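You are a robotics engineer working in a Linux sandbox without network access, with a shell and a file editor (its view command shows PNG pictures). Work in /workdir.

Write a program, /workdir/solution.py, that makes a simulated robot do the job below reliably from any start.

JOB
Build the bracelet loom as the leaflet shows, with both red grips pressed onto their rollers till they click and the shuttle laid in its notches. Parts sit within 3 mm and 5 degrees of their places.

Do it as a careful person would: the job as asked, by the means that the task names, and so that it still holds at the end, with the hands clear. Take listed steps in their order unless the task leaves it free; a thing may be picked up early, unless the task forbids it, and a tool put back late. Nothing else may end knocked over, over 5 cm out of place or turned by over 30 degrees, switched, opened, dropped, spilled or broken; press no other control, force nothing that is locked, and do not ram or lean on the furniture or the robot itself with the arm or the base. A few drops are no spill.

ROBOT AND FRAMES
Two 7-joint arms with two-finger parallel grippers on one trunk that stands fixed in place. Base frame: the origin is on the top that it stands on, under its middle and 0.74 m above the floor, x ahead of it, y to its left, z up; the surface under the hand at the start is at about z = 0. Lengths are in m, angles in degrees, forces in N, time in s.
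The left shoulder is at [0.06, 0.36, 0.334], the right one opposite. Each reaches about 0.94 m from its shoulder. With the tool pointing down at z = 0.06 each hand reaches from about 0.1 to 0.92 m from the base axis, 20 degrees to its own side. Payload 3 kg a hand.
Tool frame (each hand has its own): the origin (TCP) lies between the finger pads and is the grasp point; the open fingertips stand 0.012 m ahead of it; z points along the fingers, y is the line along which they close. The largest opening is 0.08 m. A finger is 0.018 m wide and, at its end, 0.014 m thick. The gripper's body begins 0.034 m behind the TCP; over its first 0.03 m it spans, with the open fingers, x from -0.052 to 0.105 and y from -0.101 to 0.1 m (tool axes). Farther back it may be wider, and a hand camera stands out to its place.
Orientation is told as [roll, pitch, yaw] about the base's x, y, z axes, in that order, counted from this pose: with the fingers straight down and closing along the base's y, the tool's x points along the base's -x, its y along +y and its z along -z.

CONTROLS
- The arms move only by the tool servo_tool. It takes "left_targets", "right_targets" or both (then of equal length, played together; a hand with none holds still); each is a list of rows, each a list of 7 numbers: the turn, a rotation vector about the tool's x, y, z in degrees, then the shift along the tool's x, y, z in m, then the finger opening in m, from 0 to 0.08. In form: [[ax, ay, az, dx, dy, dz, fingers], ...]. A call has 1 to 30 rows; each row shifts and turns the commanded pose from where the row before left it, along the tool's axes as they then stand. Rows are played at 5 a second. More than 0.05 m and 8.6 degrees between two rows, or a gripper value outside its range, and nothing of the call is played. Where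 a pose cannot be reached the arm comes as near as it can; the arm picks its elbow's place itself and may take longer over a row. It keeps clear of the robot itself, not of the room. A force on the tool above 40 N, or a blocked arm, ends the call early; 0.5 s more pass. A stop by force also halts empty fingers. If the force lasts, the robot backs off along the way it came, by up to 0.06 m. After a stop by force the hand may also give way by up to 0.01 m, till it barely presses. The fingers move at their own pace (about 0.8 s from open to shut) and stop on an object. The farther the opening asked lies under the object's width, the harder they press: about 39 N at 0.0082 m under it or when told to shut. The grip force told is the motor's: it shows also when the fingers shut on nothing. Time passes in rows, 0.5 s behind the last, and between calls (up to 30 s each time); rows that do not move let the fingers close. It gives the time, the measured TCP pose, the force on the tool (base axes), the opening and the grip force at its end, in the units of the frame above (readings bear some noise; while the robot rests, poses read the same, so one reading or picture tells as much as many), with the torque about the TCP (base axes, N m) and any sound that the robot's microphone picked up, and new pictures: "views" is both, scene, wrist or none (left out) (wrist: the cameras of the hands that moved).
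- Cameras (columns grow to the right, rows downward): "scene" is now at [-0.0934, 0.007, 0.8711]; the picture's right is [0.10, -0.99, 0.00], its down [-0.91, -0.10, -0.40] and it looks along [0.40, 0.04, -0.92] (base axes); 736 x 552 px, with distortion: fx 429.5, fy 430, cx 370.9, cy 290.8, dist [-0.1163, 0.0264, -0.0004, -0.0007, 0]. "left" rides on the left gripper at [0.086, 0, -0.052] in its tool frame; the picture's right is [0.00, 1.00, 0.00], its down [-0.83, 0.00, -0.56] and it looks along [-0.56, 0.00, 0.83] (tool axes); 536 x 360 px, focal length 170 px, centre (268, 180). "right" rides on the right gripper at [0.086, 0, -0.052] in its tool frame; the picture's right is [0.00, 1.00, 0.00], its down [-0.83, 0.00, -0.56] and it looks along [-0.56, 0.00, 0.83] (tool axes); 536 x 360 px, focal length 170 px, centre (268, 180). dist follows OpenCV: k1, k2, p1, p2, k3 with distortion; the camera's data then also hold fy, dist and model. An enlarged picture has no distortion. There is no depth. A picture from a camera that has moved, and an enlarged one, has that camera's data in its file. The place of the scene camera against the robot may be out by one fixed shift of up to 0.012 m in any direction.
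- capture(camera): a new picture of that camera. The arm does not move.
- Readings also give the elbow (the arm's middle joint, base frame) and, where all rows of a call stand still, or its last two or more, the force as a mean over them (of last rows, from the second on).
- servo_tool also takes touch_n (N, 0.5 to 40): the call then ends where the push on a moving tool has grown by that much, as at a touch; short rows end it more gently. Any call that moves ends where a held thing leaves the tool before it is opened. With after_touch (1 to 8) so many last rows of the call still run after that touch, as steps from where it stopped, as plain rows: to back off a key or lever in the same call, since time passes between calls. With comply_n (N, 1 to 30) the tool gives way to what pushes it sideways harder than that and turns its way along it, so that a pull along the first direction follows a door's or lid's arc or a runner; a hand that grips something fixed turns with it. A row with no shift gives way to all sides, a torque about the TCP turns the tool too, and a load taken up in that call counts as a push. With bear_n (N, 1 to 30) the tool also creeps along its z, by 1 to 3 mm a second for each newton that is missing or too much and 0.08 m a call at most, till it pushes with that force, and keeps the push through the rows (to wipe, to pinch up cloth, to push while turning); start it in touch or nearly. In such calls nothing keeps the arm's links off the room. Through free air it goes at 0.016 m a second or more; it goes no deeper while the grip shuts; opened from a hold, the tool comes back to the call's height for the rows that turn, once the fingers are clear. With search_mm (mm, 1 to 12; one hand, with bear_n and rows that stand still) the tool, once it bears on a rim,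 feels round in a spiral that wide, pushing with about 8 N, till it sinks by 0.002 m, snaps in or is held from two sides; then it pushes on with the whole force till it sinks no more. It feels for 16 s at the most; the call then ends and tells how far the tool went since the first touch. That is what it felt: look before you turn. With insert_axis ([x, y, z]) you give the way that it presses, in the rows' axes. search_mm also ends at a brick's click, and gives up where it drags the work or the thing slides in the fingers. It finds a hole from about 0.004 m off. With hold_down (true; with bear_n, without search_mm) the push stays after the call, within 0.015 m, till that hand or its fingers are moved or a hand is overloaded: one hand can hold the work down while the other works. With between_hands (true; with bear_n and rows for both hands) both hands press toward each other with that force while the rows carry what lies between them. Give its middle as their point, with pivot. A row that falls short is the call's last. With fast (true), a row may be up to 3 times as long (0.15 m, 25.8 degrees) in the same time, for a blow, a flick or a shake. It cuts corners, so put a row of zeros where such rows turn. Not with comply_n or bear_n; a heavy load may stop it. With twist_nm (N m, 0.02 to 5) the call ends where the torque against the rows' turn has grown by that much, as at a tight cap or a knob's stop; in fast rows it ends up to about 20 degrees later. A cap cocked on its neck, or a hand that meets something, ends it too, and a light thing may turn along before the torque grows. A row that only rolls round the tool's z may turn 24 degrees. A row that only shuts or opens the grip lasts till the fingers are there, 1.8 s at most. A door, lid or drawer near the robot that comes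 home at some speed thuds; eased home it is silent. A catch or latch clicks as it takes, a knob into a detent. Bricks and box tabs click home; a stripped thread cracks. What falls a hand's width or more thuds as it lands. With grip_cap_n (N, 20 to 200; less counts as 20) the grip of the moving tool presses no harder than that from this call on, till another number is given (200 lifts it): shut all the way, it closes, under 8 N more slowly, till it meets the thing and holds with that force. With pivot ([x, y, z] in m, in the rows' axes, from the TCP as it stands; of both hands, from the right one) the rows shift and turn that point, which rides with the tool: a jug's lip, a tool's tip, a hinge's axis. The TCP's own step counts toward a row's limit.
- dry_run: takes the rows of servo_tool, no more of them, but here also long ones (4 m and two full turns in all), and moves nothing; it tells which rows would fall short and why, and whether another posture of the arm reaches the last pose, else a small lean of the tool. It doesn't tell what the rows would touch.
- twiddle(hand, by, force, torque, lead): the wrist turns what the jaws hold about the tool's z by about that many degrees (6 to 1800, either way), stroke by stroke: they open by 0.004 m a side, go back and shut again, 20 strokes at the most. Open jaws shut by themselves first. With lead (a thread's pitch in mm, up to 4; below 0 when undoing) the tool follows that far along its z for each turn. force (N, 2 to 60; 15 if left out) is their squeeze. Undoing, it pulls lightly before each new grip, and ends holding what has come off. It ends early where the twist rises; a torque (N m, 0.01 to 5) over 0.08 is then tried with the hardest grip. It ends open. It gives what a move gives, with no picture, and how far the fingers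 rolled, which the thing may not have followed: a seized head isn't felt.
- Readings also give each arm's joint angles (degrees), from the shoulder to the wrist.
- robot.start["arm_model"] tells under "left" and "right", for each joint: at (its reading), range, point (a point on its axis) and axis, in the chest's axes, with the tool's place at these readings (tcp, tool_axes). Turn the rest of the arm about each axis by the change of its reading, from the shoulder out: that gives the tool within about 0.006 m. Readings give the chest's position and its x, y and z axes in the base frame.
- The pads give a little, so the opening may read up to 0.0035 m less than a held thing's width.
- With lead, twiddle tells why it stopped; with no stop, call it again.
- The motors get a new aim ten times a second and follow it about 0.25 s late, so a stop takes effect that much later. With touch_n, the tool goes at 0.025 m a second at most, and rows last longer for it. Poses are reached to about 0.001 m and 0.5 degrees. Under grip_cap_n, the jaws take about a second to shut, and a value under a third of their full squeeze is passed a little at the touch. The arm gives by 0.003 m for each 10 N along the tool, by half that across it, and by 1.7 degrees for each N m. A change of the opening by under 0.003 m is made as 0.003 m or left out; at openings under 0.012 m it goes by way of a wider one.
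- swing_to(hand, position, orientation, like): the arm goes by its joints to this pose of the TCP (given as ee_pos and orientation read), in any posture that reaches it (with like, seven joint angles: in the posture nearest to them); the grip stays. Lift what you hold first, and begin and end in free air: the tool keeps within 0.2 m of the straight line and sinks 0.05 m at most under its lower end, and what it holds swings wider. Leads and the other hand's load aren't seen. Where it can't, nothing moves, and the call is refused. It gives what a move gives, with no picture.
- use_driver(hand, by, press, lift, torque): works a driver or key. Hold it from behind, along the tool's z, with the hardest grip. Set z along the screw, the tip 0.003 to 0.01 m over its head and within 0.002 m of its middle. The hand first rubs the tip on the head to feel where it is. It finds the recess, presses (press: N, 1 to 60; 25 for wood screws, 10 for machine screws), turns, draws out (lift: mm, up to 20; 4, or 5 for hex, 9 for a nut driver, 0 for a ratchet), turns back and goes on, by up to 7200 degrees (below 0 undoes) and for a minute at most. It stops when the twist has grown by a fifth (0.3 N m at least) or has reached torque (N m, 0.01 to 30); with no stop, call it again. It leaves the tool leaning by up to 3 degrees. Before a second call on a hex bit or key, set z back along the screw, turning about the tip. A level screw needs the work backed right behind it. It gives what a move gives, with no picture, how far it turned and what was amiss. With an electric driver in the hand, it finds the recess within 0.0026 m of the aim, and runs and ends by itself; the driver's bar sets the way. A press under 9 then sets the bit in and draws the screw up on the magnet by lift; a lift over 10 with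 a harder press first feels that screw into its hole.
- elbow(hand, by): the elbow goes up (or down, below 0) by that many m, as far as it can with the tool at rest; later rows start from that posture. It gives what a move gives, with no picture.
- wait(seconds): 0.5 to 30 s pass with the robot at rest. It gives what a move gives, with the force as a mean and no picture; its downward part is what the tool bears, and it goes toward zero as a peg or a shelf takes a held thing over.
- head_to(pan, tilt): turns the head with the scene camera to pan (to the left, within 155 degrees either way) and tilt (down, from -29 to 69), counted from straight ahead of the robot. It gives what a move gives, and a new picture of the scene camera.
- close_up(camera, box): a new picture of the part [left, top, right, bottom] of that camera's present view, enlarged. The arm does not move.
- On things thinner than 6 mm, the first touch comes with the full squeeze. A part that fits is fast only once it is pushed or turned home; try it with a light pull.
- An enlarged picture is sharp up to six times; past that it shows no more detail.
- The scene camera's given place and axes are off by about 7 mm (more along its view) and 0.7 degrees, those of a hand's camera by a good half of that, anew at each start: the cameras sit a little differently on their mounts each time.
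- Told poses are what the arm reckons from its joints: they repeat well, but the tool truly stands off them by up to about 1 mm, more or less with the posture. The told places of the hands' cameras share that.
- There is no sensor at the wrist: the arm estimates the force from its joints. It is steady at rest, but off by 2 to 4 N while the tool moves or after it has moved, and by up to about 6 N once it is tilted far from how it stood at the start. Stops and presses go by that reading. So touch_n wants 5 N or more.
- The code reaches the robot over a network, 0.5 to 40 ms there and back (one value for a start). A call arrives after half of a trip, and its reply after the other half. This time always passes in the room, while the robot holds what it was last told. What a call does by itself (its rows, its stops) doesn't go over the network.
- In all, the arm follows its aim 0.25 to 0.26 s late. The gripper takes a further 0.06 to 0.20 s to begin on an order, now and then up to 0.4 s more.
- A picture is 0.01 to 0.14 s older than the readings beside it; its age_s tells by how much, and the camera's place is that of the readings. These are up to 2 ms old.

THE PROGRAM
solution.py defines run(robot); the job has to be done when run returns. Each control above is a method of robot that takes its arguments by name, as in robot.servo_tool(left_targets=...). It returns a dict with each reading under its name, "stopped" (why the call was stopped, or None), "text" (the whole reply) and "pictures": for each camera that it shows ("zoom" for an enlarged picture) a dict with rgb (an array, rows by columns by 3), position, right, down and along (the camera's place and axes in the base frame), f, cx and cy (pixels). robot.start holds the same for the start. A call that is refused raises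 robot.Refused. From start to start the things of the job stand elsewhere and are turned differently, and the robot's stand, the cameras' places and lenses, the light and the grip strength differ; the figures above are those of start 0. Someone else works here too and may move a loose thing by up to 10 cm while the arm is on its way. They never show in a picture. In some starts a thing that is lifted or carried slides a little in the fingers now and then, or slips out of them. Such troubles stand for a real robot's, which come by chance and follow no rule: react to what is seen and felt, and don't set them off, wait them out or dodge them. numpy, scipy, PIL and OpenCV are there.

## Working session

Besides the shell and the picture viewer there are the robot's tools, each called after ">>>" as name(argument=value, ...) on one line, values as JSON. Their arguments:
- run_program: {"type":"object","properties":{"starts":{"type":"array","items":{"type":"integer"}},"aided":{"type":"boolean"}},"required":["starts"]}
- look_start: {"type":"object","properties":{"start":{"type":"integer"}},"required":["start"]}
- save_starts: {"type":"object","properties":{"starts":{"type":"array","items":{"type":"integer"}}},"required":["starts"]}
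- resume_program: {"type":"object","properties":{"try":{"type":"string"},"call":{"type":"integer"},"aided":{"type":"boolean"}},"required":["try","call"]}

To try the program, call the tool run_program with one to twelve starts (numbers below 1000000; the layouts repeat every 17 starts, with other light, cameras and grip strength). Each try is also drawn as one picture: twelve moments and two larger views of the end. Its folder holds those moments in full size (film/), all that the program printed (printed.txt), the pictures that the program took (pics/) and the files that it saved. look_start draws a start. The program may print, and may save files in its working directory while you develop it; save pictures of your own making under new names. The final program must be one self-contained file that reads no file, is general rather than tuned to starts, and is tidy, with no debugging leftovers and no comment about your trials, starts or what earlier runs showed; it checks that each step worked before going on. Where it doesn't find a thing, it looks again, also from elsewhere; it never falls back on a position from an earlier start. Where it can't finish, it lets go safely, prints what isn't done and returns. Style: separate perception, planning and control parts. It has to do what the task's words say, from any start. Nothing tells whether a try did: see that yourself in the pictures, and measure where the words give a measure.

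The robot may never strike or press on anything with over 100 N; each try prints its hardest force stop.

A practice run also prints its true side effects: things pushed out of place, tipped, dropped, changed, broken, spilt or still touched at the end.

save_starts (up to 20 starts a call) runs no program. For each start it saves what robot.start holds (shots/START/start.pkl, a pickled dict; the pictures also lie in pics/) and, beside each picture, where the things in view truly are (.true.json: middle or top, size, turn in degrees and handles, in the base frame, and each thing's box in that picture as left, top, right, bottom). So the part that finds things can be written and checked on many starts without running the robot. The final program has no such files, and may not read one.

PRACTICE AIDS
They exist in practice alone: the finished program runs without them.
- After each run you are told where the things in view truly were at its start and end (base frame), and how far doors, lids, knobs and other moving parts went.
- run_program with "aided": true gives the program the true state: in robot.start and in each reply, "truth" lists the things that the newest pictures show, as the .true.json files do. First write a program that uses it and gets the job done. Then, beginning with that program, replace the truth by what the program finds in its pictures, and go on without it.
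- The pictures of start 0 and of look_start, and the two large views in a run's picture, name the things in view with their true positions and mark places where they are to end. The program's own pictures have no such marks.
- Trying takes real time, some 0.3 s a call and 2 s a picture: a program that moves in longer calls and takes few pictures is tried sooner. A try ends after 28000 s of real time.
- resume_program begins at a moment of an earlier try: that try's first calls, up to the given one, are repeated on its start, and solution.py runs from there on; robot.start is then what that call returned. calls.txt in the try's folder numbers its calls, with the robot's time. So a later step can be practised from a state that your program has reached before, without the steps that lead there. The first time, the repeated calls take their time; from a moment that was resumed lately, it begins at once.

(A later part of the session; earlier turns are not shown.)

```bash
cd /workdir && sed -n 318,440p dev/p4*.py
```

```text
    def inspect(self, part, views=()):
        """Checks that a part is in its seat, in doubt from more sides; if not, it is loose."""
        world, seat = self.world, part.seat
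        score, pose = world.fit_seated(views, part) if views else (0, None)
        if views: log("INSPECT", seat.name, [v.camera for v in views], round(score, 2), tw(inverse(world.base.local @ seat.pose) @ pose))
        show(views, [part], world)
        if score < CONVINCING or not sits_in(seat, inverse(world.base.local) @ pose):
            views = self.views_of(padded(part.shape, part.pose(), 0.04), (0, 0))
            self.arms.park()
            score, pose = world.fit_seated(views, part)
            log("EXAMINE", seat.name, round(score, 2), tw(inverse(world.base.local @ seat.pose) @ pose))
            show(views, [part], world)
        world.lay(part, pose)
        if score < CONVINCING:
            world.forget(part)
        if score < CONVINCING or not part.seat:
            raise Setback(f"the {seat.name} is not in its seat")

    def take_stock(self):
        """Finds the parts afresh, as they lie on the table or stand in their rests."""
        self.arms.park()
        world, overview = self.world, self.view("scene")
        world.parts, world.rests = [], []
        for kind in world.missing():
            others = world.bodies(*world.rests)
            for _, pose in ColourSearch(overview, kind, others).candidates()[:3]:
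                close = self.view("scene", padded(kind.shape, pose, 0.02))
                score, pose = identify(close, kind, apply(pose, kind.shape.middle), 0.012, others)
                log("found", kind.name, round(score, 2), tw(pose))
                if score > CONVINCING:
                    world.add(kind, pose)
                    break

    def hunt(self, overview):
        """Follows up the patches of a missing part's colour in a view, each from several sides."""
        world = self.world
        for kind in world.missing():
            mask = unexplained(overview, kind.colour, world.bodies())
            for pixel, _ in itertools.islice(patches(overview, mask, kind.shape.radius), 3):
                place = overview.on_plane(pixel, 0.03)
                around = place + (kind.shape.radius + 0.05) * UNIT_BALL
                views = self.views_of(around, (0, 0))
                self.arms.park()
                score, pose = locate([*views, self.view("scene", around)], kind, place, world)
                log("HUNTED", kind.name, len(views), round(score, 2), tw(pose), place, true_miss(self.rig, kind, pose))
                show(views, [Part(kind, pose)], world)
                if score > CONVINCING + 0.15 * (not views):
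                    world.add(kind, pose)
                    break

    def search(self):
        """Looks over the table with the hands' cameras for as long as a part is missing."""
        for x, y in SEARCH_PLACES:
            for hand in (HANDS if y > 0 else HANDS[::-1]) if self.world.missing() else ():
                looks = plan_looks(self.arms.rooms()[hand], np.array([x, y, 0]), (0,), 0.3)
                if looks and not self.world.held(hand):
                    self.arms.send(hand, looks[0])
                    self.rig.rest()
                    self.hunt(self.view(hand))
                    break

    def survey(self):
        """Brings the world up to date with the arms out of the way."""
        world = self.world
        self.arms.park()
        view = self.find_loom()
        for part in world.seated():
            if world.looks_disturbed(view, part):
                self.inspect(part)
        log("scene seats", *[round(float(part.last_agreement), 2) for part in self.world.seated()])
        overview = self.view("scene")
        for part in world.loose():
            others = world.bodies(part, *world.rests)
            if ColourSearch(overview, part.kind, others).is_gone(part.local):
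                log("gone", part.kind.name)
                world.forget(part)
        self.hunt(overview)
        self.search()

    def confirm(self, part, hand):
        """Measures a loose part anew with a hand's camera."""
        world, kind = self.world, part.kind
        view = self.view(hand, padded(part.shape, part.local, 0.025))
        score, pose = try_lying(view, kind, part.local, world.bodies(part))
        log("confirm", part.kind.name, round(score, 2), tw(inverse(part.local) @ pose))
        if score < 0.7:
            middle, others = apply(part.local, part.shape.middle), world.bodies(part, *world.rests)
            other_score, other_pose = identify(view, kind, middle, 0.02, others)
            log("identified", round(other_score, 2), tw(inverse(part.local) @ nearest_twin(kind, other_pose, part.local)))
            if other_score > score + 0.1:
                score, pose = other_score, nearest_twin(kind, other_pose, part.local)
        part.local = pose
        show([view], [part], world)
        if score < CONVINCING:
            world.forget(part)
            raise Setback(f"the {kind.name} is not where it was")

    def measure_hold(self, hand, views=None):
        """Measures how a part sits in a hand; False if the pictures do not show it there."""
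        world, part, tools = self.world, self.world.held(hand), self.rig.state().tools
        views = views or [self.view(hand, padded(part.shape, part.pose(tools), 0.025))]
        score = world.fit_held(views, hand)
        show(views, [part, world.base, *world.seated()], world)
        return score > LIKELY

    def measure_loom(self, cameras, points=None):
        """Measures where the loom stands, as the first camera has it; returns the views."""
        world, known, trials = self.world, self.world.base.local, []
        views = [self.view(camera, points) for camera in cameras]
        for reaches, handicap in ((FINE, 0), (COARSE + FINE, 0.1)):
            world.base.local = known
            trials.append((world.fit_loom(views, reaches) - handicap, world.base.local))
            log("loom", round(trials[-1][0], 2), "base", tw(inverse(levelled(known)) @ world.base.local), "play", tw(views[-1].play.local))
            if trials[-1][0] > CONVINCING:
                break
        score, world.base.local = best_of(trials)
        if score < LIKELY:
            world.base.local = known
            raise Snag("the loom is not seen where it was")
        return views
```

```bash
cd /workdir && cat dev/p5*.py
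```

```text
# ======================================================================================
# The job
# ======================================================================================

# How many steps in a row may bring the loom no further, and how often it may be slid.
PATIENCE, MOST_SLIDES = 12, 4
# How far the loom may stand from where it is planned to stand.
ASTRAY = 0.015


class Builder:
    """Works through the leaflet, always doing what is due by what it last saw."""

    def __init__(self, robot):
        self.rig, self.world = Rig(robot), World()
        self.arms = Arms(self.rig, self.world)
        self.eyes = Lookout(self.rig, self.arms, self.world)
        self.hands = Hands(self.rig, self.arms, self.eyes, self.world)
        self.has_bearings, self.site, self.slides = False, None, 0

    def get_bearings(self):
        """Finds the base, trues the cameras and finds the parts."""
        if not self.world.base:
            for hand in HANDS:
                self.arms.rise(hand, 0.36)
            self.arms.park()
            self.eyes.calibrate()
        self.eyes.anchor_scene_camera()
        self.eyes.take_stock()
        self.has_bearings = True

    def cramped_seats(self):
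        """The seats that need the most room, those of rollers and grips, unless they are done."""
        done = [part.seat for part in self.world.seated() if not part.awaits_click()]
        return [seat for seat in seats_of(ROLLER) + seats_of(GRIP) if seat not in done]

    def best_site(self, start):
        """Where to slide the loom from a pose, with the cost of bringing the grips there."""
        world = self.world
        small = [part for part in world.loose() if not part.kind.rest]
        things = world.solids(world.base, *world.seated(), *small, *world.loose(SIDE))
        small_solids = [(part.shape, part.local) for part in small]
        site = plan_site(things, small_solids, start, self.cramped_seats())
        for grip, seat in zip(world.loose(GRIP), seats_of(GRIP)):
            rooms = rooms_among(things + loom_solids(site.end, seats_before(seat)))
            route = plan_route(rooms, all_holds(rooms, GRIP, grip.local), seat, site.end)
            site.cost += (route.cost if route else DEAD_END_COST) / 2
        log("site", round(site.cost, 1), tw(inverse(site.start) @ site.end))
        return site

    def choose_site(self):
        """Plans the site unless the loom stands as planned; a bare base works either way round."""
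        base, site = self.world.base, self.site
        planned = (site.start, site.end) if site else ()
        if all(displacement(BASE.shape, base.local, pose) > 2 * ASTRAY for pose in planned):
            twins = [IDENTITY] if self.world.seated() else BASE.twins
            self.site = cheapest(self.best_site(base.local @ twin) for twin in twins)
            base.local = self.site.start

    def set_aside(self, rooms, kind, holds):
        """A route to a free spot from which a part is easily brought to its seat later on."""
        seat, site = seats_of(kind)[0], self.site.end
        loom = loom_solids(site, seats_before(seat))
        onward = all_holds(rooms_among(loom), kind, site @ seat.pose, seat.entry(site))
        return plan_staging(rooms, kind, holds, onward, loom)

    def deliver(self, hand, seats):
        """Brings the part in a hand a step nearer to one of the seats, or else sets it aside."""
        world, rooms, kind = self.world, self.arms.rooms(), self.world.held(hand).kind
        holds = [Hold(hand, world.grasp(hand), None, 0)] if self.eyes.measure_hold(hand) else []
        route = cheapest(plan_route(rooms, holds, seat, world.base.local)
                         for seat in seats if seat.kind is kind)
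        route = route or self.set_aside(rooms, kind, holds)
        log("deliver", kind.name, hand, route and (round(float(route.cost), 1), "lean", round(lean(route.place.tool)) if route.place else None, "stage" * (route.stage is not None)))
        if not route:
            self.hands.let_go(hand)
        elif route.handover:
            self.hands.hand_over(hand, route.handover)
        elif route.stage is not None:
            self.hands.put_down(hand, route.place, route.stage)
        else:
            self.hands.insert(hand, route.seat, route.place)

    def draw_out(self, parts):
        """Draws a part that cannot be gripped into the open; not far, if a rest may come along."""
        for part in parts:
            lengths = (0.025, 0.04) if touches(part, self.world.rests) else (0.025, 0.05, 0.1)
            plan = plan_drag(self.arms.rooms(part), part.kind, part.local, lengths)
            if plan:
                log("===== drag", part.kind.name, plan.hand, round(plan.cost, 1), (plan.stroke * 1000).round())
                return self.hands.drag(part, plan)
        raise Setback(f"the part that is due {'cannot be got at' if parts else 'is not found'}")

    def fit_next(self, seats, parts):
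        """Takes the part that suits one of the seats best, bearing in mind what is then left."""
        world, kind, routes = self.world, seats[0].kind, {}
        for part in parts:
            rooms = self.arms.rooms(part)
            holds = all_holds(rooms, kind, part.local)
            for seat in seats:
                routes[part, seat] = plan_route(rooms, holds, seat, world.base.local)

        def cost_with_rest(pair):
            rest = [route.cost if route else 2 * DEAD_END_COST
                    for other, route in routes.items() if not set(other) & set(pair)]
            return routes[pair].cost + 0.9 * min(rest, default=0)

        if not any(routes.values()):
            return self.clear_away(*parts)
        part, seat = min((pair for pair in routes if routes[pair]), key=cost_with_rest)
        hold = routes[part, seat].first
        log("=====", seat.name, hold.hand, round(routes[part, seat].cost, 1), "lean", round(lean(hold.station.tool)))
        self.hands.take(part, hold)
        self.deliver(hold.hand, [seat])

    def awkward_part(self):
        """A small part that would be hard to get at once the loom has grown beside it, or None."""
        world = self.world
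        for part in (part for part in world.loose() if not part.kind.rest):
            seats = seats_of(part.kind)
            used = [other for seat in seats_before(seats[0]) for other in world.loose(seat.kind)]
            loom = loom_solids(self.site.end, seats_before(seats[-1]))
            now = taking_cost(world.solids(part), part.kind, part.local)
            later = taking_cost(world.solids(part, world.base, *used) + loom, part.kind, part.local)
            log("awkward", part.kind.name, round(now, 1), round(later, 1))
            if later > now + REGRASP_COST:
                return part
        return None

    def blockers(self, parts):
        """The loose neighbours without which one of some parts could be gripped, nearest first."""
        for part in parts:
            others = [other for other in self.world.loose() if other is not part]
            others.sort(key=lambda other: separation(other.local, part.local)[0])
            for group in (others[:1], others[1:2], others[:2]):
                things = self.world.solids(part, *group)
                if taking_cost(things, part.kind, part.local) < DEAD_END_COST:
                    yield from group

    def clear_away(self, *parts):
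        """Brings one of some parts out to a free spot; failing that, what is in its way."""
        for part in itertools.chain(parts, self.blockers(parts)):
            rooms = self.arms.rooms(part)
            holds = all_holds(rooms, part.kind, part.local)
            if holds:
                route = self.set_aside(rooms, part.kind, holds)
                hold = route.first if route else cheapest(holds)
                log("===== clear", part.kind.name, hold.hand, bool(route))
                self.hands.take(part, hold)
                return self.deliver(hold.hand, [])
        self.draw_out(parts)

    def slide_is_due(self):
        """True if the loom is off its site, has both sides to be taken by, and needs the room."""
        off_site = displacement(BASE.shape, self.world.base.local, self.site.end) > ASTRAY
        has_sides = len(self.world.seated(SIDE)) == 2
        return off_site and has_sides and any(self.cramped_seats()) and self.slides < MOST_SLIDES

    def slide_loom(self):
        """Slides the loom to its site, or first clears a part out of its way."""
        world, end, options = self.world, self.site.end, []
        for part in world.loose():
            if not part.kind.rest and in_the_way([(part.shape, part.local)], world.base.local, end):
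                return self.clear_away(part)
        rooms = self.arms.rooms(world.base, *world.seated())
        for side in world.seated(SIDE):
            route = plan_carry(rooms, SIDE, all_holds(rooms, SIDE, side.pose()), end @ side.local)
            options += [(route, side)] if route else []
        log("===== slide")
        self.slides += 1
        if options:
            route, side = min(options, key=lambda option: option[0].cost)
            self.hands.slide_loom(side, route, end)

    def press_home(self, grip):
        seat = self.world.base.local @ grip.seat.pose
        plan = plan_squeeze(self.arms.rooms(), grip.pose(), seat)
        if not plan:
            self.site = None
            raise Setback(f"the hands cannot get at the {grip.seat.name}")
        log("===== squeeze", grip.seat.name, round(plan.cost, 1))
        self.hands.squeeze(grip, plan)

    def check_all(self):
        """Looks the finished loom over from several sides."""
        world = self.world
        around = padded(BASE.shape, moved(world.base.local, 0.04 * UP), 0.04)
        views = self.eyes.views_of(around, (0, 0))
        self.arms.park()
        for part in world.seated():
            self.eyes.inspect(part, views)

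    def advance(self):
        """Does the next thing that is due; returns False when nothing is left."""
        world = self.world
        if not self.has_bearings:
            self.get_bearings()
        self.eyes.survey()
        self.choose_site()
        checkpoint(self)
        holders = [hand for hand in HANDS if world.held(hand)]
        seats, fallen = world.due_seats(), world.fallen_on_loom()
        due = world.loose(seats[0].kind) if seats else []
        if holders:
            self.deliver(holders[0], seats)
        elif self.slide_is_due() and not fallen:
            self.slide_loom()
        elif world.unclicked():
            self.press_home(world.unclicked()[0])
        elif not seats:
            self.check_all()
            return False
        elif set(fallen) & set(due):
            self.fit_next(seats, set(fallen) & set(due))
        elif fallen:
            self.clear_away(*fallen)
        elif not world.seated() and (part := self.awkward_part()):
            self.clear_away(part)
        else:
            self.fit_next(seats, uppermost(due))
        return True

    def recover(self):
        """Gets the hands clear after a setback; without the base, also looks from elsewhere."""
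        rig, world = self.rig, self.world
        rig.rest()
        for hand in HANDS:
            if self.hands.is_empty(hand):
                if world.held(hand):
                    world.forget(world.held(hand))
            elif not world.held(hand) and rig.finger_aims[hand] == 0:
                rig.fingers(hand, min(WIDEST, rig.opening(hand) + 0.012))
            self.arms.rise(hand, 0.16, touch_n=2 * TOUCH)
        if not world.base:
            self.eyes.turn_head()

    def give_up(self):
        """Puts down what the hands hold, parks the arms and tells what is not done."""
        world = self.world
        for hand in filter(world.held, HANDS):
            with contextlib.suppress(Setback):
                self.hands.let_go(hand)
        with contextlib.suppress(Setback):
            self.arms.park()
        undone = [f"the {seat.name} is not fitted" for seat in world.open_seats()]
        undone += [f"the {grip.seat.name} has not clicked" for grip in world.unclicked()]
        print("Not done:", "; ".join(undone) or "the finished loom could not be checked")

    def build(self):
        """Goes on until the loom is built or many steps in a row have brought it no further."""
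        furthest, patience = 0, PATIENCE
        while patience:
            try:
                if not self.advance():
                    print("The loom is built.")
                    return
            except Exception as setback:  # Whatever has gone wrong, the hands must get clear.
                print(f"Setback: {setback}")
                log("SETBACK", setback, "" if isinstance(setback, Setback) else _tb.format_exc())
                with contextlib.suppress(Setback):
                    self.recover()
            done = sum(1 + part.clicked for part in self.world.seated())
            patience -= 1
            if done > furthest:
                furthest, patience, self.world.snags = done, PATIENCE, []
        self.give_up()


def run(robot):
    Builder(robot).build()
```

```bash
cd /workdir && sed -n 1,330p dev/p3*.py
```

```text
# ======================================================================================
# Planning
# ======================================================================================

# The posture in which an arm is out of the way and out of the scene camera's view of the table.
PARKED = np.array([-12.0, -35.0, 0.0, 140.0, 0.0, 75.0, -45.0])
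# The height over its work from which a hand comes down, and its gap to a thing it is to push.
HOVER, STAND_OFF = 0.07, 6 * MM
# The clearance beyond which more is no gain, and those that gripper and arm keep when they swing.
AMPLE, ROOMY = 0.03, np.array([0.028, 0.02])
# Plans are compared by a cost that is about 1 for an easy move.
REGRASP_COST, HOPELESS, DEAD_END_COST, IMPOSSIBLE = 3, 8, 15, 1000
# Where both arms have the most room, and how far to the side a part may be put down.
CLEARING = np.array([0.42, 0.0])
BOTH_HANDS_BREADTH, ONE_HAND_BREADTH = 0.44, 0.54
# The costs of sliding the loom, by the length of the slide.
SLIDE_COSTS = {0.042: 4, 0.075: 24}
# In a handover: the gap between the hands, the spare opening, and the stroke of either hand.
SHARING_GAP, HANDOVER_SPARE, HANDOVER_STROKE = 0.008, 0.02, 0.06
MEETING_PLACES = ((0.33, 0, 0.17), (0.26, 0, 0.2), (0.33, 0, 0.26))


class Setback(Exception):
    """A step did not work; it may work after another look."""


class Snag(Setback):
    """A step did not work because of where a hand went; another way may do better."""


class Obstacles:
    """Posed shapes to keep clear of; clearances from them are only counted up to a limit."""

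    def __init__(self, solids):
        self.solids = solids
        self.inverses = np.reshape([inverse(pose) for _, pose in solids], (-1, 4, 4))
        self.lows = np.reshape([shape.low for shape, _ in solids], (-1, 3))
        self.highs = np.reshape([shape.high for shape, _ in solids], (-1, 3))

    def _local(self, points):
        """Each point in the frame of each obstacle."""
        turned = points @ self.inverses[:, :3, :3].reshape(-1, 3).T
        return turned.reshape(len(points), -1, 3) + self.inverses[:, :3, 3]

    def ball_gap(self, centres, radii):
        local = self._local(centres)
        outside = np.maximum(np.maximum(local - self.highs, self.lows - local), 0)
        rough = np.sqrt(dot(outside, outside)) - radii[:, None]
        return min((np.maximum(rough[:, k], self.solids[k][0].distance(local[:, k]) - radii).min()
                    for k in np.flatnonzero(rough.min(axis=0) < AMPLE)), default=AMPLE)

    def gap(self, solids, least=AMPLE):
        for shape, pose in solids:
            corners = self._local(apply(pose, shape.corners))
            rough = np.maximum(corners.min(axis=0) - self.highs, self.lows - corners.max(axis=0))
            for k in np.flatnonzero(rough.max(axis=1) < least):
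                obstacle, relative = self.solids[k][0], self.inverses[k] @ pose
                least = obstacle.nearest(apply(relative, shape.probes), least)
                least = shape.nearest(apply(inverse(relative), obstacle.probes), least)
                if least < 0:
                    return least
        return least


def gap(solids, others):
    return Obstacles(others).gap(solids)


def lowest(solids):
    return min(apply(pose, shape.corners)[:, 2].min() for shape, pose in solids)


def lean(tool):
    """The angle between the fingers and straight down."""
    return math.degrees(math.atan2(math.hypot(*tool[:2, 2]), -tool[2, 2]))


def hand_solids(tool):
    return [(PALM, tool), (CAMERA_BODY, tool)]


def gripper_solids(tool, opening, load=()):
    """The gripper at a pose, with a load that is posed in the tool's frame."""
    carried = [(shape, tool @ pose) for shape, pose in load]
    return hand_solids(tool) + finger_solids(tool, opening) + carried


def cheapest(plans):
    return min(filter(None, plans), key=lambda plan: plan.cost, default=None)


def shortest_route(costs, is_clear, verdicts):
    """The cheapest chain of clear links from node 0 to node 1; links are tested when needed."""
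    for (a, b), clear in verdicts.items():
        costs[a, b] = costs[b, a] = costs[a, b] if clear else np.inf
    for _ in range(1500):
        lengths, before = dijkstra(costs, indices=1, return_predecessors=True)
        if np.isinf(lengths[0]):
            break
        route = [0]
        while route[-1] != 1:
            route.append(before[route[-1]])
        for a, b in itertools.pairwise(route):
            verdicts[a, b] = verdicts.get((a, b)) or is_clear(a, b)
            if not verdicts[a, b]:
                costs[a, b] = costs[b, a] = np.inf
                break
        else:
            return route
    return None


def discomfort(joints):
    """A cost for postures that are near a joint's end, twisted, stretched or folded up."""
    room = np.minimum(joints - JOINT_LOW, JOINT_HIGH - joints)
    wanted_room = np.array([30, 25, 30, 10, 30, 15, 30])
    cramped = 3 * ramp(room, wanted_room, 0) ** 2 + IMPOSSIBLE * (room < 2.5)
    twisted = (joints / np.array([110, 130, 110, np.inf, 130, np.inf, np.inf])) ** 2
    elbow = joints[..., 3]
    stretched = 3 * ramp(elbow, 65, 30) ** 2 + IMPOSSIBLE * (elbow < 36)
    folded = 3 * ramp(elbow - 9 * ramp(abs(joints[..., 2]), 60, 10), 160, 168)
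    return (cramped + twisted).sum(axis=-1) + stretched + folded


def usable_postures(hand, tool):
    options = postures(hand, tool)
    return options[discomfort(options) < IMPOSSIBLE]


def nearest_of(options, joints):
    """Of some postures the one that is nearest to another, unless all are far from it."""
    options = options[np.abs(options - joints).max(axis=1) < 45]
    return options[np.linalg.norm(options - joints, axis=1).argmin()] if len(options) else None


def nearest_posture(hand, tool, joints):
    return nearest_of(usable_postures(hand, tool), joints)


def look_pose(target, yaw, tilt, distance):
    """A tool pose whose camera sees the target a little above the fingers."""
    tool = turn("z", yaw) @ FINGERS_DOWN @ turn("y", tilt)
    return moved(tool, target - apply(tool @ HAND_CAMERA, distance * np.array([0, -0.15, 0.99])))


@dataclass
class Lane:
    """The way up from a tool pose: at a slant, and veering off once it is clear of the table."""
    slant: np.ndarray
    veer: np.ndarray

    def above(self, tool, height):
        return moved(tool, height * (UP + self.slant) + ramp(height, 0.015, HOVER) * self.veer)


@dataclass
class Station:
    """A tool pose to work at, and the posture above it from which it is reached."""
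    tool: np.ndarray
    lane: Lane
    joints: np.ndarray
    hover_joints: np.ndarray
    opening: float
    cost: float


class Room:
    """What an arm has to keep clear of: things on the table, wall, trunk and the other arm."""

    def __init__(self, hand, things, other_joints=PARKED, other_opening=WIDEST, snags=()):
        self.hand, self.things = hand, things
        self.snags = [tool for snagged, tool in snags if snagged == hand]
        self.other_balls = arm_balls(OTHER[hand], other_joints)
        other_gripper = gripper_solids(tool_at(OTHER[hand], other_joints), other_opening)
        fixtures = [(TRUNK, IDENTITY), (WALL, IDENTITY), *other_gripper]
        self.on_table, self.fixtures = Obstacles(things), Obstacles(fixtures)
        self.everything = Obstacles(things + fixtures)
        self._stations = {}

    def gripper_gap(self, tool, opening, load=()):
        """Clearance of the gripper and its load from the table and the things on it."""
        solids = gripper_solids(tool, opening, load)
        height = lowest(solids)
        return height if height < 0 else min(height, self.on_table.gap(solids))

    def links_gap(self, balls):
        """Clearance of the links, given as their balls, from everything."""
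        radii, links, sizes = BALL_RADII[:, None], balls[ELBOW_BALLS], BALL_RADII[ELBOW_BALLS]
        return min((cdist(balls, balls) - radii - BALL_RADII)[WRIST_BALLS, STAND_BALLS].min(),
                   (cdist(balls, self.other_balls) - radii - OTHER_RADII).min(),
                   (links[:, 2] - sizes).min(), self.everything.ball_gap(links, sizes))

    def _posture_gap(self, joints, gripper):
        balls, before_wrist = arm_balls(self.hand, joints), slice(WRIST_BALLS.start - 1)
        centres = np.vstack([balls[before_wrist], self.other_balls])
        radii = np.concatenate([BALL_RADII[before_wrist], OTHER_RADII])
        return min(gripper.ball_gap(centres, radii), self.links_gap(balls))

    def arm_gap(self, joints, opening, load=()):
        """Clearance of the links from everything, and of the gripper from robot and wall."""
        solids = gripper_solids(tool_at(self.hand, joints), opening, load)
        return min(self.fixtures.gap(solids), self._posture_gap(joints, Obstacles(solids)))

    def clear_postures(self, options, solids, margin, tries=8):
        """Those postures that keep a margin with the gripper at one place, the easiest first."""
        costs, gripper = discomfort(options), Obstacles(solids)
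        fixed_gap = self.fixtures.gap(solids) if len(options) else 0
        for _ in range(tries if fixed_gap >= margin else 0):
            if np.isinf(costs.min()):
                return
            joints = options[costs.argmin()]
            costs[np.abs(options - joints).max(axis=1) < 20] = np.inf
            clearance = min(fixed_gap, self._posture_gap(joints, gripper))
            if clearance >= margin:
                yield joints, clearance

    def free_posture(self, tool):
        """A posture with ample room for an empty hand at a pose, or None."""
        options = usable_postures(self.hand, tool)
        if not len(options) or self.gripper_gap(tool, WIDEST) < 0.02:
            return None
        return next(self.clear_postures(options, gripper_solids(tool, WIDEST), 0.02), [None])[0]

    def station(self, tool, width, entry=(0, 0, 0)):
        """A way to take or leave a thing of some width at a tool pose, or None.

        The tool comes down to the pose shifted by entry, and goes on from there. Open fingers come
        down along their pads, and from farther out where the arm cannot fold up enough.
        """
        key = (*(tool[:3].ravel() * 2000).round(), width, *entry)
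        if key not in self._stations:
            closing = tool[:3, 1] * bool(width)
            outward = (tool[:3, 3] - SHOULDERS[self.hand]) * LEVEL
            slant = closing * LEVEL * closing[2] / (closing[2] ** 2 - 1)
            found = self._find_station(tool, width, entry, Lane(slant, 0 * outward))
            if not found and tool[2, 3] < 0.025 and np.linalg.norm(outward) < 0.24:
                found = self._find_station(tool, width, entry, Lane(slant, 0.05 * unit(outward)))
            self._stations[key] = found
        return self._stations[key]

    def _find_station(self, tool, width, entry, lane):
        height = lowest(gripper_solids(tool, width or 0))
        options = usable_postures(self.hand, tool) if height > 1.5 * MM else ()
        if not len(options) or self.wariness(tool) > HOPELESS:
            return None
        shares = (0, 0.3, 0.6, 1) if any(entry) else (0.3, 0.6, 1)
        way = [tool] + [lane.above(moved(tool, entry), HOVER * share) for share in shares]
        body_gap = self.on_table.gap([solid for pose in way for solid in hand_solids(pose)], 8 * MM)
        if body_gap < 2 * MM:
            return None
        for spare, margin in ((22, 4), (14, 3), (9, 2), (6, 0.5)):
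            opening = min(WIDEST, width + spare * MM) if width else 0
            fingers = [solid for pose in way for solid in finger_solids(pose, opening)]
            if lowest(fingers[:2]) > 1.5 * MM and self.on_table.gap(fingers, 5 * MM) >= margin * MM:
                break
        else:
            return None
        tight = ramp(spare, 22, 0) + ramp(body_gap, 8 * MM, 0) + ramp(height, 3.5 * MM, 2 * MM)
        stations, above = [], functools.cache(lambda: usable_postures(self.hand, way[-1]))
        solids = gripper_solids(tool, opening)
        for joints, clearance in self.clear_postures(options, solids, 8 * MM):
            hover = nearest_of(above(), joints)
            clearance = 0 if hover is None else min(clearance, self.arm_gap(hover, opening))
            if clearance >= 8 * MM:
                cost = (discomfort(joints) + discomfort(hover)) / 2 + self.wariness(tool)
                cost += tight + 4 * ramp(clearance, AMPLE, 8 * MM) ** 2
                stations.append(Station(tool, lane, joints, hover, opening, cost))
            if clearance > 0.024:
                break
        return cheapest(stations)

    def wariness(self, tool):
        """A cost for going where the hand has got stuck before."""
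        return sum(ramp(distance, 0.06, 0.02) * (1 + 2 * ramp(angle, 30, 0))
                   for distance, angle in (separation(tool, snag) for snag in self.snags))

    def path(self, start, goal, opening, load, effort):
        """Postures to swing through, ending with the goal, such that nothing is touched; or None.

        An effort of 1 tries the straight way only, 2 also plain detours, 3 also random ones.
        """
        def clearances(joints):
            tool = tool_at(self.hand, joints)
            return np.r_[self.gripper_gap(tool, opening, load), self.arm_gap(joints, opening, load)]

        def is_clear(a, b):
            steps = np.linspace(stops[a], stops[b], int(np.abs(stops[b] - stops[a]).max() / 2) + 3)
            needed = np.minimum(needs.get(a, ROOMY), needs.get(b, ROOMY))
            if any((clearances(step) < needed).any() for step in random.permutation(steps[1:-1])):
                return False
            places = np.array([tool_at(self.hand, joints)[:3, 3] for joints in steps])
            bulge = np.linalg.norm(places - np.linspace(places[0], places[-1], len(steps)), axis=1)
            return bulge.max() < 0.14 and places[:, 2].min() > places[[0, -1], 2].min() - 0.03

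        random, stops, verdicts = np.random.default_rng(0), [start, goal], {}
        needs = {end: np.minimum(ROOMY, clearances(stops[end]) - 4 * MM) for end in (0, 1)}
        scattered = (centre + random.normal(0, spread, 7)
                     for centre in (start, goal, (start + goal) / 2)
                     for spread in np.linspace(5, 35, 80))
        for stopovers in ((), self._stopovers(start, goal), scattered)[:effort]:
            stops += [joints for joints in stopovers
                      if discomfort(joints) < 8 and (clearances(joints) >= ROOMY).all()]
            places = [tool_at(self.hand, joints)[:3, 3] for joints in stops]
            route = shortest_route(0.7 + cdist(stops, stops) / 100 + cdist(places, places) / 0.2,
                                   is_clear, verdicts)
            if route:
                return [stops[index] for index in route[1:]]
        return None

    def can_reach(self, joints):
        """True if the parked arm has a plain way to a posture."""
        return self.path(PARKED, joints, WIDEST, (), 2) is not None

    def _stopovers(self, start, goal):
        """Postures above and beside the straight ways between start, goal and parking."""
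        yield PARKED
        for a, b, count in ((start, goal, 6), (start, PARKED, 3), (goal, PARKED, 3)):
            ends = [tool_at(self.hand, joints)[:3, 3] for joints in (a, b)]
            for joints, place in zip(np.linspace(a, b, count), np.linspace(*ends, count)):
                tool = make_pose(tool_at(self.hand, joints)[:3, :3], place)
                inward = unit(np.r_[CLEARING - place[:2], 0])
                for up, aside in ((0.04, 0), (0.1, 0), (0.04, 0.05), (0.12, 0.09)):
                    stop = nearest_posture(self.hand, moved(tool, up * UP + aside * inward), joints)
                    if stop is not None:
                        yield stop


def plan_looks(room, target, asides, distance=0.25):
```

```bash
cd /workdir && cat dev/zdebug.py && grep -n -i "refus\|SETBACK\|dq" runs/041_start102/log.txt | cut -c1-220 | head -40; grep -h -i "refus" runs/04*/calls.txt | cut -c1-300 | head -20
```

```text
# ---- dev only ----
import pickle as _pk, time as _time, traceback as _tb
from PIL import Image as _Image
np.set_printoptions(suppress=True,linewidth=250,precision=3)
_LOG=open('log.txt','w'); _T0=_time.time(); _N=[0,0]; _B=[]
def log(*a): print(*a,file=_LOG,flush=True)
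def tw(T): t=to_twist(T); return np.r_[t[:3]*1000,np.degrees(t[3:])].round(2)
_call0=Rig._call
def _call(self,control,**k):
    _N[0]+=1
    try: r=_call0(self,control,**k)
    except Setback as e: log(f'  #{_N[0]}',control,'REFUSED',e); raise
    h=k.get('hand') or ('left' if 'left_targets' in k else 'right' if 'right_targets' in k else None)
    o={a:b for a,b in k.items() if not a.endswith('targets') and a not in('hand','position','orientation','like')}
    extra={a:b for a,b in r.items() if not a.startswith(('stopped','left_','right_','chest','head ','left joints','right joints')) and a not in('stopped','text','time_s','pictures','truth','taken')}
    if h and 'left_ee_pos' in r:
        log(f'  #{_N[0]} t{r["time_s"]}',control,h,len(k.get(h+'_targets',[])),o or '',r[h+'_ee_pos'],r[h+'_orientation'],'F',r[h+'_force'],'M',r[h+'_ft_torque'],'g',r[h+'_finger_gap'],'dq%.0f'%np.abs(self.joints(h)-k['like']).max() if 'like' in k else '','STOP '+r['stopped'].replace('; the commanded pose now lies on the row\'s line, as far along as the tool got','').replace('the force on the tool changed by as much as was asked','touch') if r['stopped'] else '',extra or '')
    elif extra and control!='close_up': log(f'  #{_N[0]}',control,extra)
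    if r.get('truth'): self.truth=r['truth']
    return r
Rig._call=_call
_view0=View.__init__
def _view(self,picture,camera,mount,cast,state):
    _view0(self,picture,camera,mount,cast,state); _N[1]+=1; self.id=_N[1]; self.camera=camera
    p=dict(picture); p['rgb']=cv2.imencode('.jpg',p['rgb'],[cv2.IMWRITE_JPEG_QUALITY,97,cv2.IMWRITE_JPEG_SAMPLING_FACTOR,cv2.IMWRITE_JPEG_SAMPLING_FACTOR_444])[1]
    with open('views.pkl','ab') as f: _pk.dump((self.id,p,camera,mount.local,cast,vars(state)),f)
    b=_B[0]
    with open('worlds.pkl','ab') as f: _pk.dump((self.id,snapshot(b) if b.world.base else None,getattr(b.rig,'truth',None)),f)
    log(f'  #{_N[0]} view',self.id,camera)
View.__init__=_view
def overlay(view,bodies,others=(),s=1.5,reach=0.001):
    im=cv2.resize(view.image.clip(0,255).astype('u1'),None,fx=s,fy=s,interpolation=cv2.INTER_CUBIC)
    for e in visible_edges([view],bodies,others):
        e.scan(reach); o,sc=e.match(np.zeros(len(e.points)))
        for p,c,r in zip(e.pixels,sc,e.rim):
            cv2.circle(im,tuple((((p+.5)*s-.5)*4).round().astype(int).tolist()),2,((0,255,0) if r else (0,255,255)) if c>(.25 if r else .12) else (255,0,0) if r else (255,128,0),-1,cv2.LINE_AA,2)
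    return im
def show(views,bodies,world):
    for v in views: _Image.fromarray(overlay(v,bodies,world.bodies())).save(f'o{v.id:03d}.jpg',quality=90)
def snapshot(b):
    w=b.world; name=lambda p: None if p.parent is None else 'base' if p.parent is w.base else p.parent.parent
    d=dict(base=w.base.local,site=b.site and vars(b.site),snags=w.snags,widths=w.widths,parts=[(p.kind.name,p.local,name(p),p.seat and p.seat.name,p.clicked) for p in w.parts],rests=[(r.shape is SIDE.rest,r.local) for r in w.rests],leaf=w.furniture[0].local,
      holds={h:f.local for h,f in w.holds.items()},mounts={c:m.local for c,m in b.eyes.mounts.items()},casts=b.eyes.casts,aims=b.rig.aims,fa=b.rig.finger_aims,
      pics={c:dict(p,rgb=np.broadcast_to(np.uint8(0),p['rgb'].shape[:2]+(0,))) for c,p in b.eyes.pictures.items()},n=_N[0])
    return d
def checkpoint(b):
    _pk.dump(snapshot(b),open(f'ck{_N[0]}.pkl','wb')); log('CHECKPOINT',_N[0],'cpu',round(_time.process_time()))
def restore(b,d):
    w=b.world; K={k.name:k for k,_ in KIT}; w.base=Body(BASE.shape,d['base']); w.furniture=[Body(LEAFLET.shape,d['leaf'])]
    w.parts=[Part(K[k],T,None if p is None else w.base if p=='base' else w.holds[p]) for k,T,p,*_ in d['parts']]
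    for p,r in zip(w.parts,d['parts']): p.seat=next((s for s in SEATS if s.name==r[3]),None); p.clicked=r[4]
    b.has_bearings=True; b.site=d['site'] and Site(**d['site']); w.snags=d.get('snags',[]); w.widths=d['widths']
    w.rests=[Body(SIDE.rest if s else COMB.rest,T) for s,T in d['rests']]
    for h in HANDS: w.holds[h].local=d['holds'][h]
    b.eyes.mounts={c:Correction() for c in d['mounts']}
    for c in d['mounts']: b.eyes.mounts[c].local=d['mounts'][c]
    b.eyes.casts=d['casts']; b.eyes.pictures=d['pics']; b.rig.aims=d['aims']; b.rig.finger_aims=d['fa']; _N[0]=d['n']
#END
def true_miss(rig,kind,pose):
    m=apply(pose,kind.shape.middle); c=[(np.array(t['centre'])-m,t) for t in getattr(rig,'truth',None) or [] if t['name'].split()[-1]==kind.name]
    if not c: return 'no truth'
    d,t=min(c,key=lambda x:np.linalg.norm(x[0])); return f"TRUEMISS {(d*1000).round(1)} z{t['centre'][2]} tilt{t['tilt']}"
_look0=Lookout.__init__
def _look(self,rig,arms,world):
    if 'CK' in globals(): self.rig,self.arms,self.world=rig,arms,world
    else: _look0(self,rig,arms,world)
Lookout.__init__=_look
_init0=Builder.__init__
def _init(self,robot):
    _B[:]=[self]; _init0(self,robot)
    if 'CK' in globals():
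        restore(self,CKS[min(CKS,key=lambda t:abs(t-robot.start['time_s']))]); r=self.arms.rise; self.arms.rise=lambda h,z,**k: z<.3 and r(h,z,**k)
Builder.__init__=_init
_print=print
def print(*a,**k):
    if 'file' in k: _print(*a,**k)
    elif not a[0].startswith('Setback'): _print(' '.join(a)[:60])
3:  #3 t4.5 swing_to left 0  [0.4184, 0.4364, 0.4137] [0.1, -0.1, -33.0] F [-1.0, -2.2, -0.5] M [0.26, -0.19, 0.07] g 0.0801 dq1  
4:  #4 t6.7 swing_to right 0  [0.4184, -0.4366, 0.4135] [0.0, -0.1, 32.9] F [-1.2, 0.8, 0.9] M [-0.17, 0.07, 0.11] g 0.0801 dq1  
5:SETBACK forced 
7:  #8 t14.4 swing_to left 0  [0.2407, 0.0277, 0.1846] [-0.2, -0.1, 120.1] F [1.4, -0.7, -0.8] M [0.24, 0.08, -0.09] g 0.0801 dq1  
9:  #11 t18.2 swing_to left 0  [0.3094, -0.0453, 0.1842] [-0.2, -0.1, -150.0] F [0.0, -1.1, 1.0] M [0.16, -0.09, 0.1] g 0.0801 dq7  
11:  #14 t23.8 swing_to left 0  [0.2068, -0.0728, 0.1846] [0.1, 0.1, 0.0] F [2.2, -0.4, -2.3] M [0.19, 0.31, -0.03] g 0.0801 dq5  
13:  #17 t28.4 swing_to left 0  [0.4182, 0.437, 0.4134] [0.0, -0.2, -32.8] F [1.2, -1.3, -0.2] M [0.24, 0.1, 0.02] g 0.0801 dq1  
14:  #18 t32.0 swing_to right 0  [0.3092, -0.0455, 0.1846] [0.1, -0.1, -149.9] F [0.6, 0.5, 0.8] M [0.07, 0.13, 0.05] g 0.0801 dq2  
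16:  #21 t37.3 swing_to right 0  [0.3219, -0.0324, 0.1847] [-0.2, 0.0, 59.9] F [0.7, -0.8, 1.1] M [0.02, 0.06, 0.04] g 0.0801 dq2  
18:  #24 t41.6 swing_to right 0  [0.2106, 0.0583, 0.1841] [-0.1, -0.1, -30.2] F [-0.4, -2.5, -0.4] M [0.2, 0.03, 0.07] g 0.0801 dq1  
20:  #27 t46.7 swing_to right 0  [0.4187, -0.4364, 0.4135] [-0.2, 0.0, 33.0] F [1.0, -0.4, 0.5] M [0.03, 0.18, 0.06] g 0.0801 dq1  
45:  #41 t65.0 swing_to left 0  [0.4724, 0.3331, 0.2141] [0.0, -0.2, -179.8] F [-0.3, 0.6, 2.3] M [0.0, 0.03, -0.05] g 0.0801 dq2  
49:  #45 t70.1 swing_to left 0  [0.419, 0.436, 0.4138] [0.0, 0.0, -32.9] F [-1.7, -1.6, 0.2] M [0.25, -0.23, -0.05] g 0.0801 dq0  
50:  #46 t74.0 swing_to right 0  [0.3927, -0.3992, 0.1866] [0.1, -0.1, 179.9] F [1.0, -0.5, 1.8] M [0.05, 0.2, 0.06] g 0.0801 dq1  
54:  #50 t79.0 swing_to right 0  [0.4183, -0.4365, 0.4132] [0.2, 0.1, 33.0] F [1.2, 0.3, 0.7] M [-0.09, 0.16, 0.05] g 0.0801 dq1  
90:  #68 t126.0 swing_to right 0  [0.2312, 0.04, 0.1934] [-0.3, -4.7, 122.4] F [0.7, 1.1, 4.6] M [-0.22, 0.09, 0.15] g 0.0469 dq3  
91:  #69 t127.7 swing_to right 0  [0.1244, 0.1724, 0.0883] [0.0, -14.7, 142.7] F [0.8, 1.4, 1.6] M [-0.19, -0.01, 0.07] g 0.0469 dq1  
108:  #82 t142.3 swing_to right 0  [0.2093, 0.1531, 0.1289] [1.3, -9.5, 103.2] F [-0.2, -0.3, 1.0] M [-0.03, 0.1, -0.06] g 0.0219 dq1  
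109:  #83 t145.0 swing_to right 0  [0.2366, 0.1966, 0.0887] [0.1, -14.4, 45.0] F [-2.2, -0.2, 1.3] M [-0.13, -0.13, 0.03] g 0.0219 dq1  
113:SETBACK the shuttle has slid in the fingers or its place has moved 
115:  #88 t152.3 swing_to right 0  [0.3183, 0.0482, 0.2509] [-10.0, -12.0, 42.6] F [-1.2, 0.7, -1.2] M [-0.1, -0.09, -0.01] g 0.0219 dq1  
116:  #89 t154.8 swing_to right 0  [0.4182, -0.4363, 0.414] [0.0, -0.1, 32.9] F [2.5, -0.2, 0.3] M [-0.03, 0.3, 0.05] g 0.0219 dq1  
125:  #93 t159.3 swing_to right 0  [0.3492, 0.0463, 0.2471] [4.9, 3.0, -172.9] F [-1.9, 0.2, 1.8] M [-0.03, -0.16, 0.03] g 0.0219 dq2  
126:  #94 t160.8 swing_to right 0  [0.2796, 0.2001, 0.156] [-0.1, 0.1, -135.0] F [0.8, 1.2, 0.3] M [-0.14, 0.0, 0.12] g 0.0219 dq0  
131:  #99 t176.4 swing_to right 0  [0.3079, 0.0728, 0.1926] [5.2, 3.7, -172.6] F [1.0, 1.0, 1.5] M [-0.2, 0.2, 0.08] g 0.0799 dq4  
132:  #100 t178.9 swing_to right 0  [0.4181, -0.4362, 0.4136] [0.1, -0.1, 33.1] F [0.9, -0.4, 0.5] M [-0.11, 0.11, 0.22] g 0.0799 dq1  
140:  #106 t182.7 swing_to left 0  [0.1963, 0.1104, 0.2006] [0.0, 20.0, -120.3] F [2.2, -0.8, -1.2] M [0.11, 0.2, 0.02] g 0.0801 dq0  
142:  #109 t185.7 swing_to left 0  [0.2489, 0.1243, 0.2005] [-0.1, 20.3, -29.8] F [-2.1, -1.6, -2.4] M [0.33, -0.06, -0.14] g 0.0801 dq0  
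144:  #112 t189.1 swing_to left 0  [0.4189, 0.4367, 0.4134] [-0.1, 0.0, -33.1] F [-0.7, -1.3, 0.2] M [0.18, -0.03, 0.0] g 0.0801 dq1  
145:  #113 t191.9 swing_to right 0  [0.2358, 0.1325, 0.204] [0.0, 0.0, 150.0] F [0.1, -1.4, 2.0] M [0.08, -0.09, 0.01] g 0.0799 dq2  
147:  #116 t197.3 swing_to right 0  [0.1962, 0.1327, 0.2035] [0.1, -0.1, 29.9] F [1.5, 0.7, 1.0] M [-0.03, 0.14, 0.07] g 0.0799 dq1  
149:  #119 t199.9 swing_to right 0  [0.2903, 0.0133, 0.2857] [-4.8, -0.9, 30.2] F [-0.4, -1.7, 1.5] M [0.13, 0.07, 0.02] g 0.0799 dq1  
150:  #120 t202.4 swing_to right 0  [0.4185, -0.4361, 0.4136] [0.0, 0.1, 33.0] F [0.9, 0.2, 1.5] M [-0.15, 0.08, 0.05] g 0.0799 dq1  
159:  #123 t236.4 swing_to right 0  [0.314, 0.0222, 0.1912] [5.0, 3.9, -174.4] F [0.8, -1.1, 2.7] M [0.02, 0.24, 0.04] g 0.0469 dq0  
160:  #124 t237.8 swing_to right 0  [0.227, 0.1487, 0.0858] [0.3, 0.0, -136.4] F [-0.7, -0.7, 2.1] M [0.0, -0.04, 0.01] g 0.0469 dq0  
176:  #137 t256.6 swing_to right 0  [0.2802, 0.2206, 0.0872] [-0.1, 0.7, 0.1] F [0.6, -0.3, 1.3] M [-0.13, 0.0, 0.06] g 0.0235 dq0  
185:  #145 t267.6 swing_to right 0  [0.347, 0.0572, 0.1908] [-4.2, -2.9, 7.2] F [2.1, 1.0, 1.5] M [-0.14, 0.22, 0.08] g 0.0474 dq1  
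186:  #146 t270.6 swing_to right 0  [0.4186, -0.4358, 0.4138] [0.0, -0.1, 32.9] F [0.1, 0.0, 1.8] M [-0.11, 0.17, 0.02] g 0.0474 dq1  
199:  #150 t286.7 swing_to left 0  [0.4511, 0.3327, 0.1243] [-0.1, 0.0, -69.4] F [0.6, -0.3, 0.0] M [0.14, -0.02, -0.02] g 0.0342 dq2  
216:  #164 t302.0 swing_to left 0  [0.4044, 0.2592, 0.2244] [-0.3, 0.1, -91.3] F [0.5, -2.6, -0.2] M [0.4, -0.02, -0.06] g 0.0117 dq1  
```

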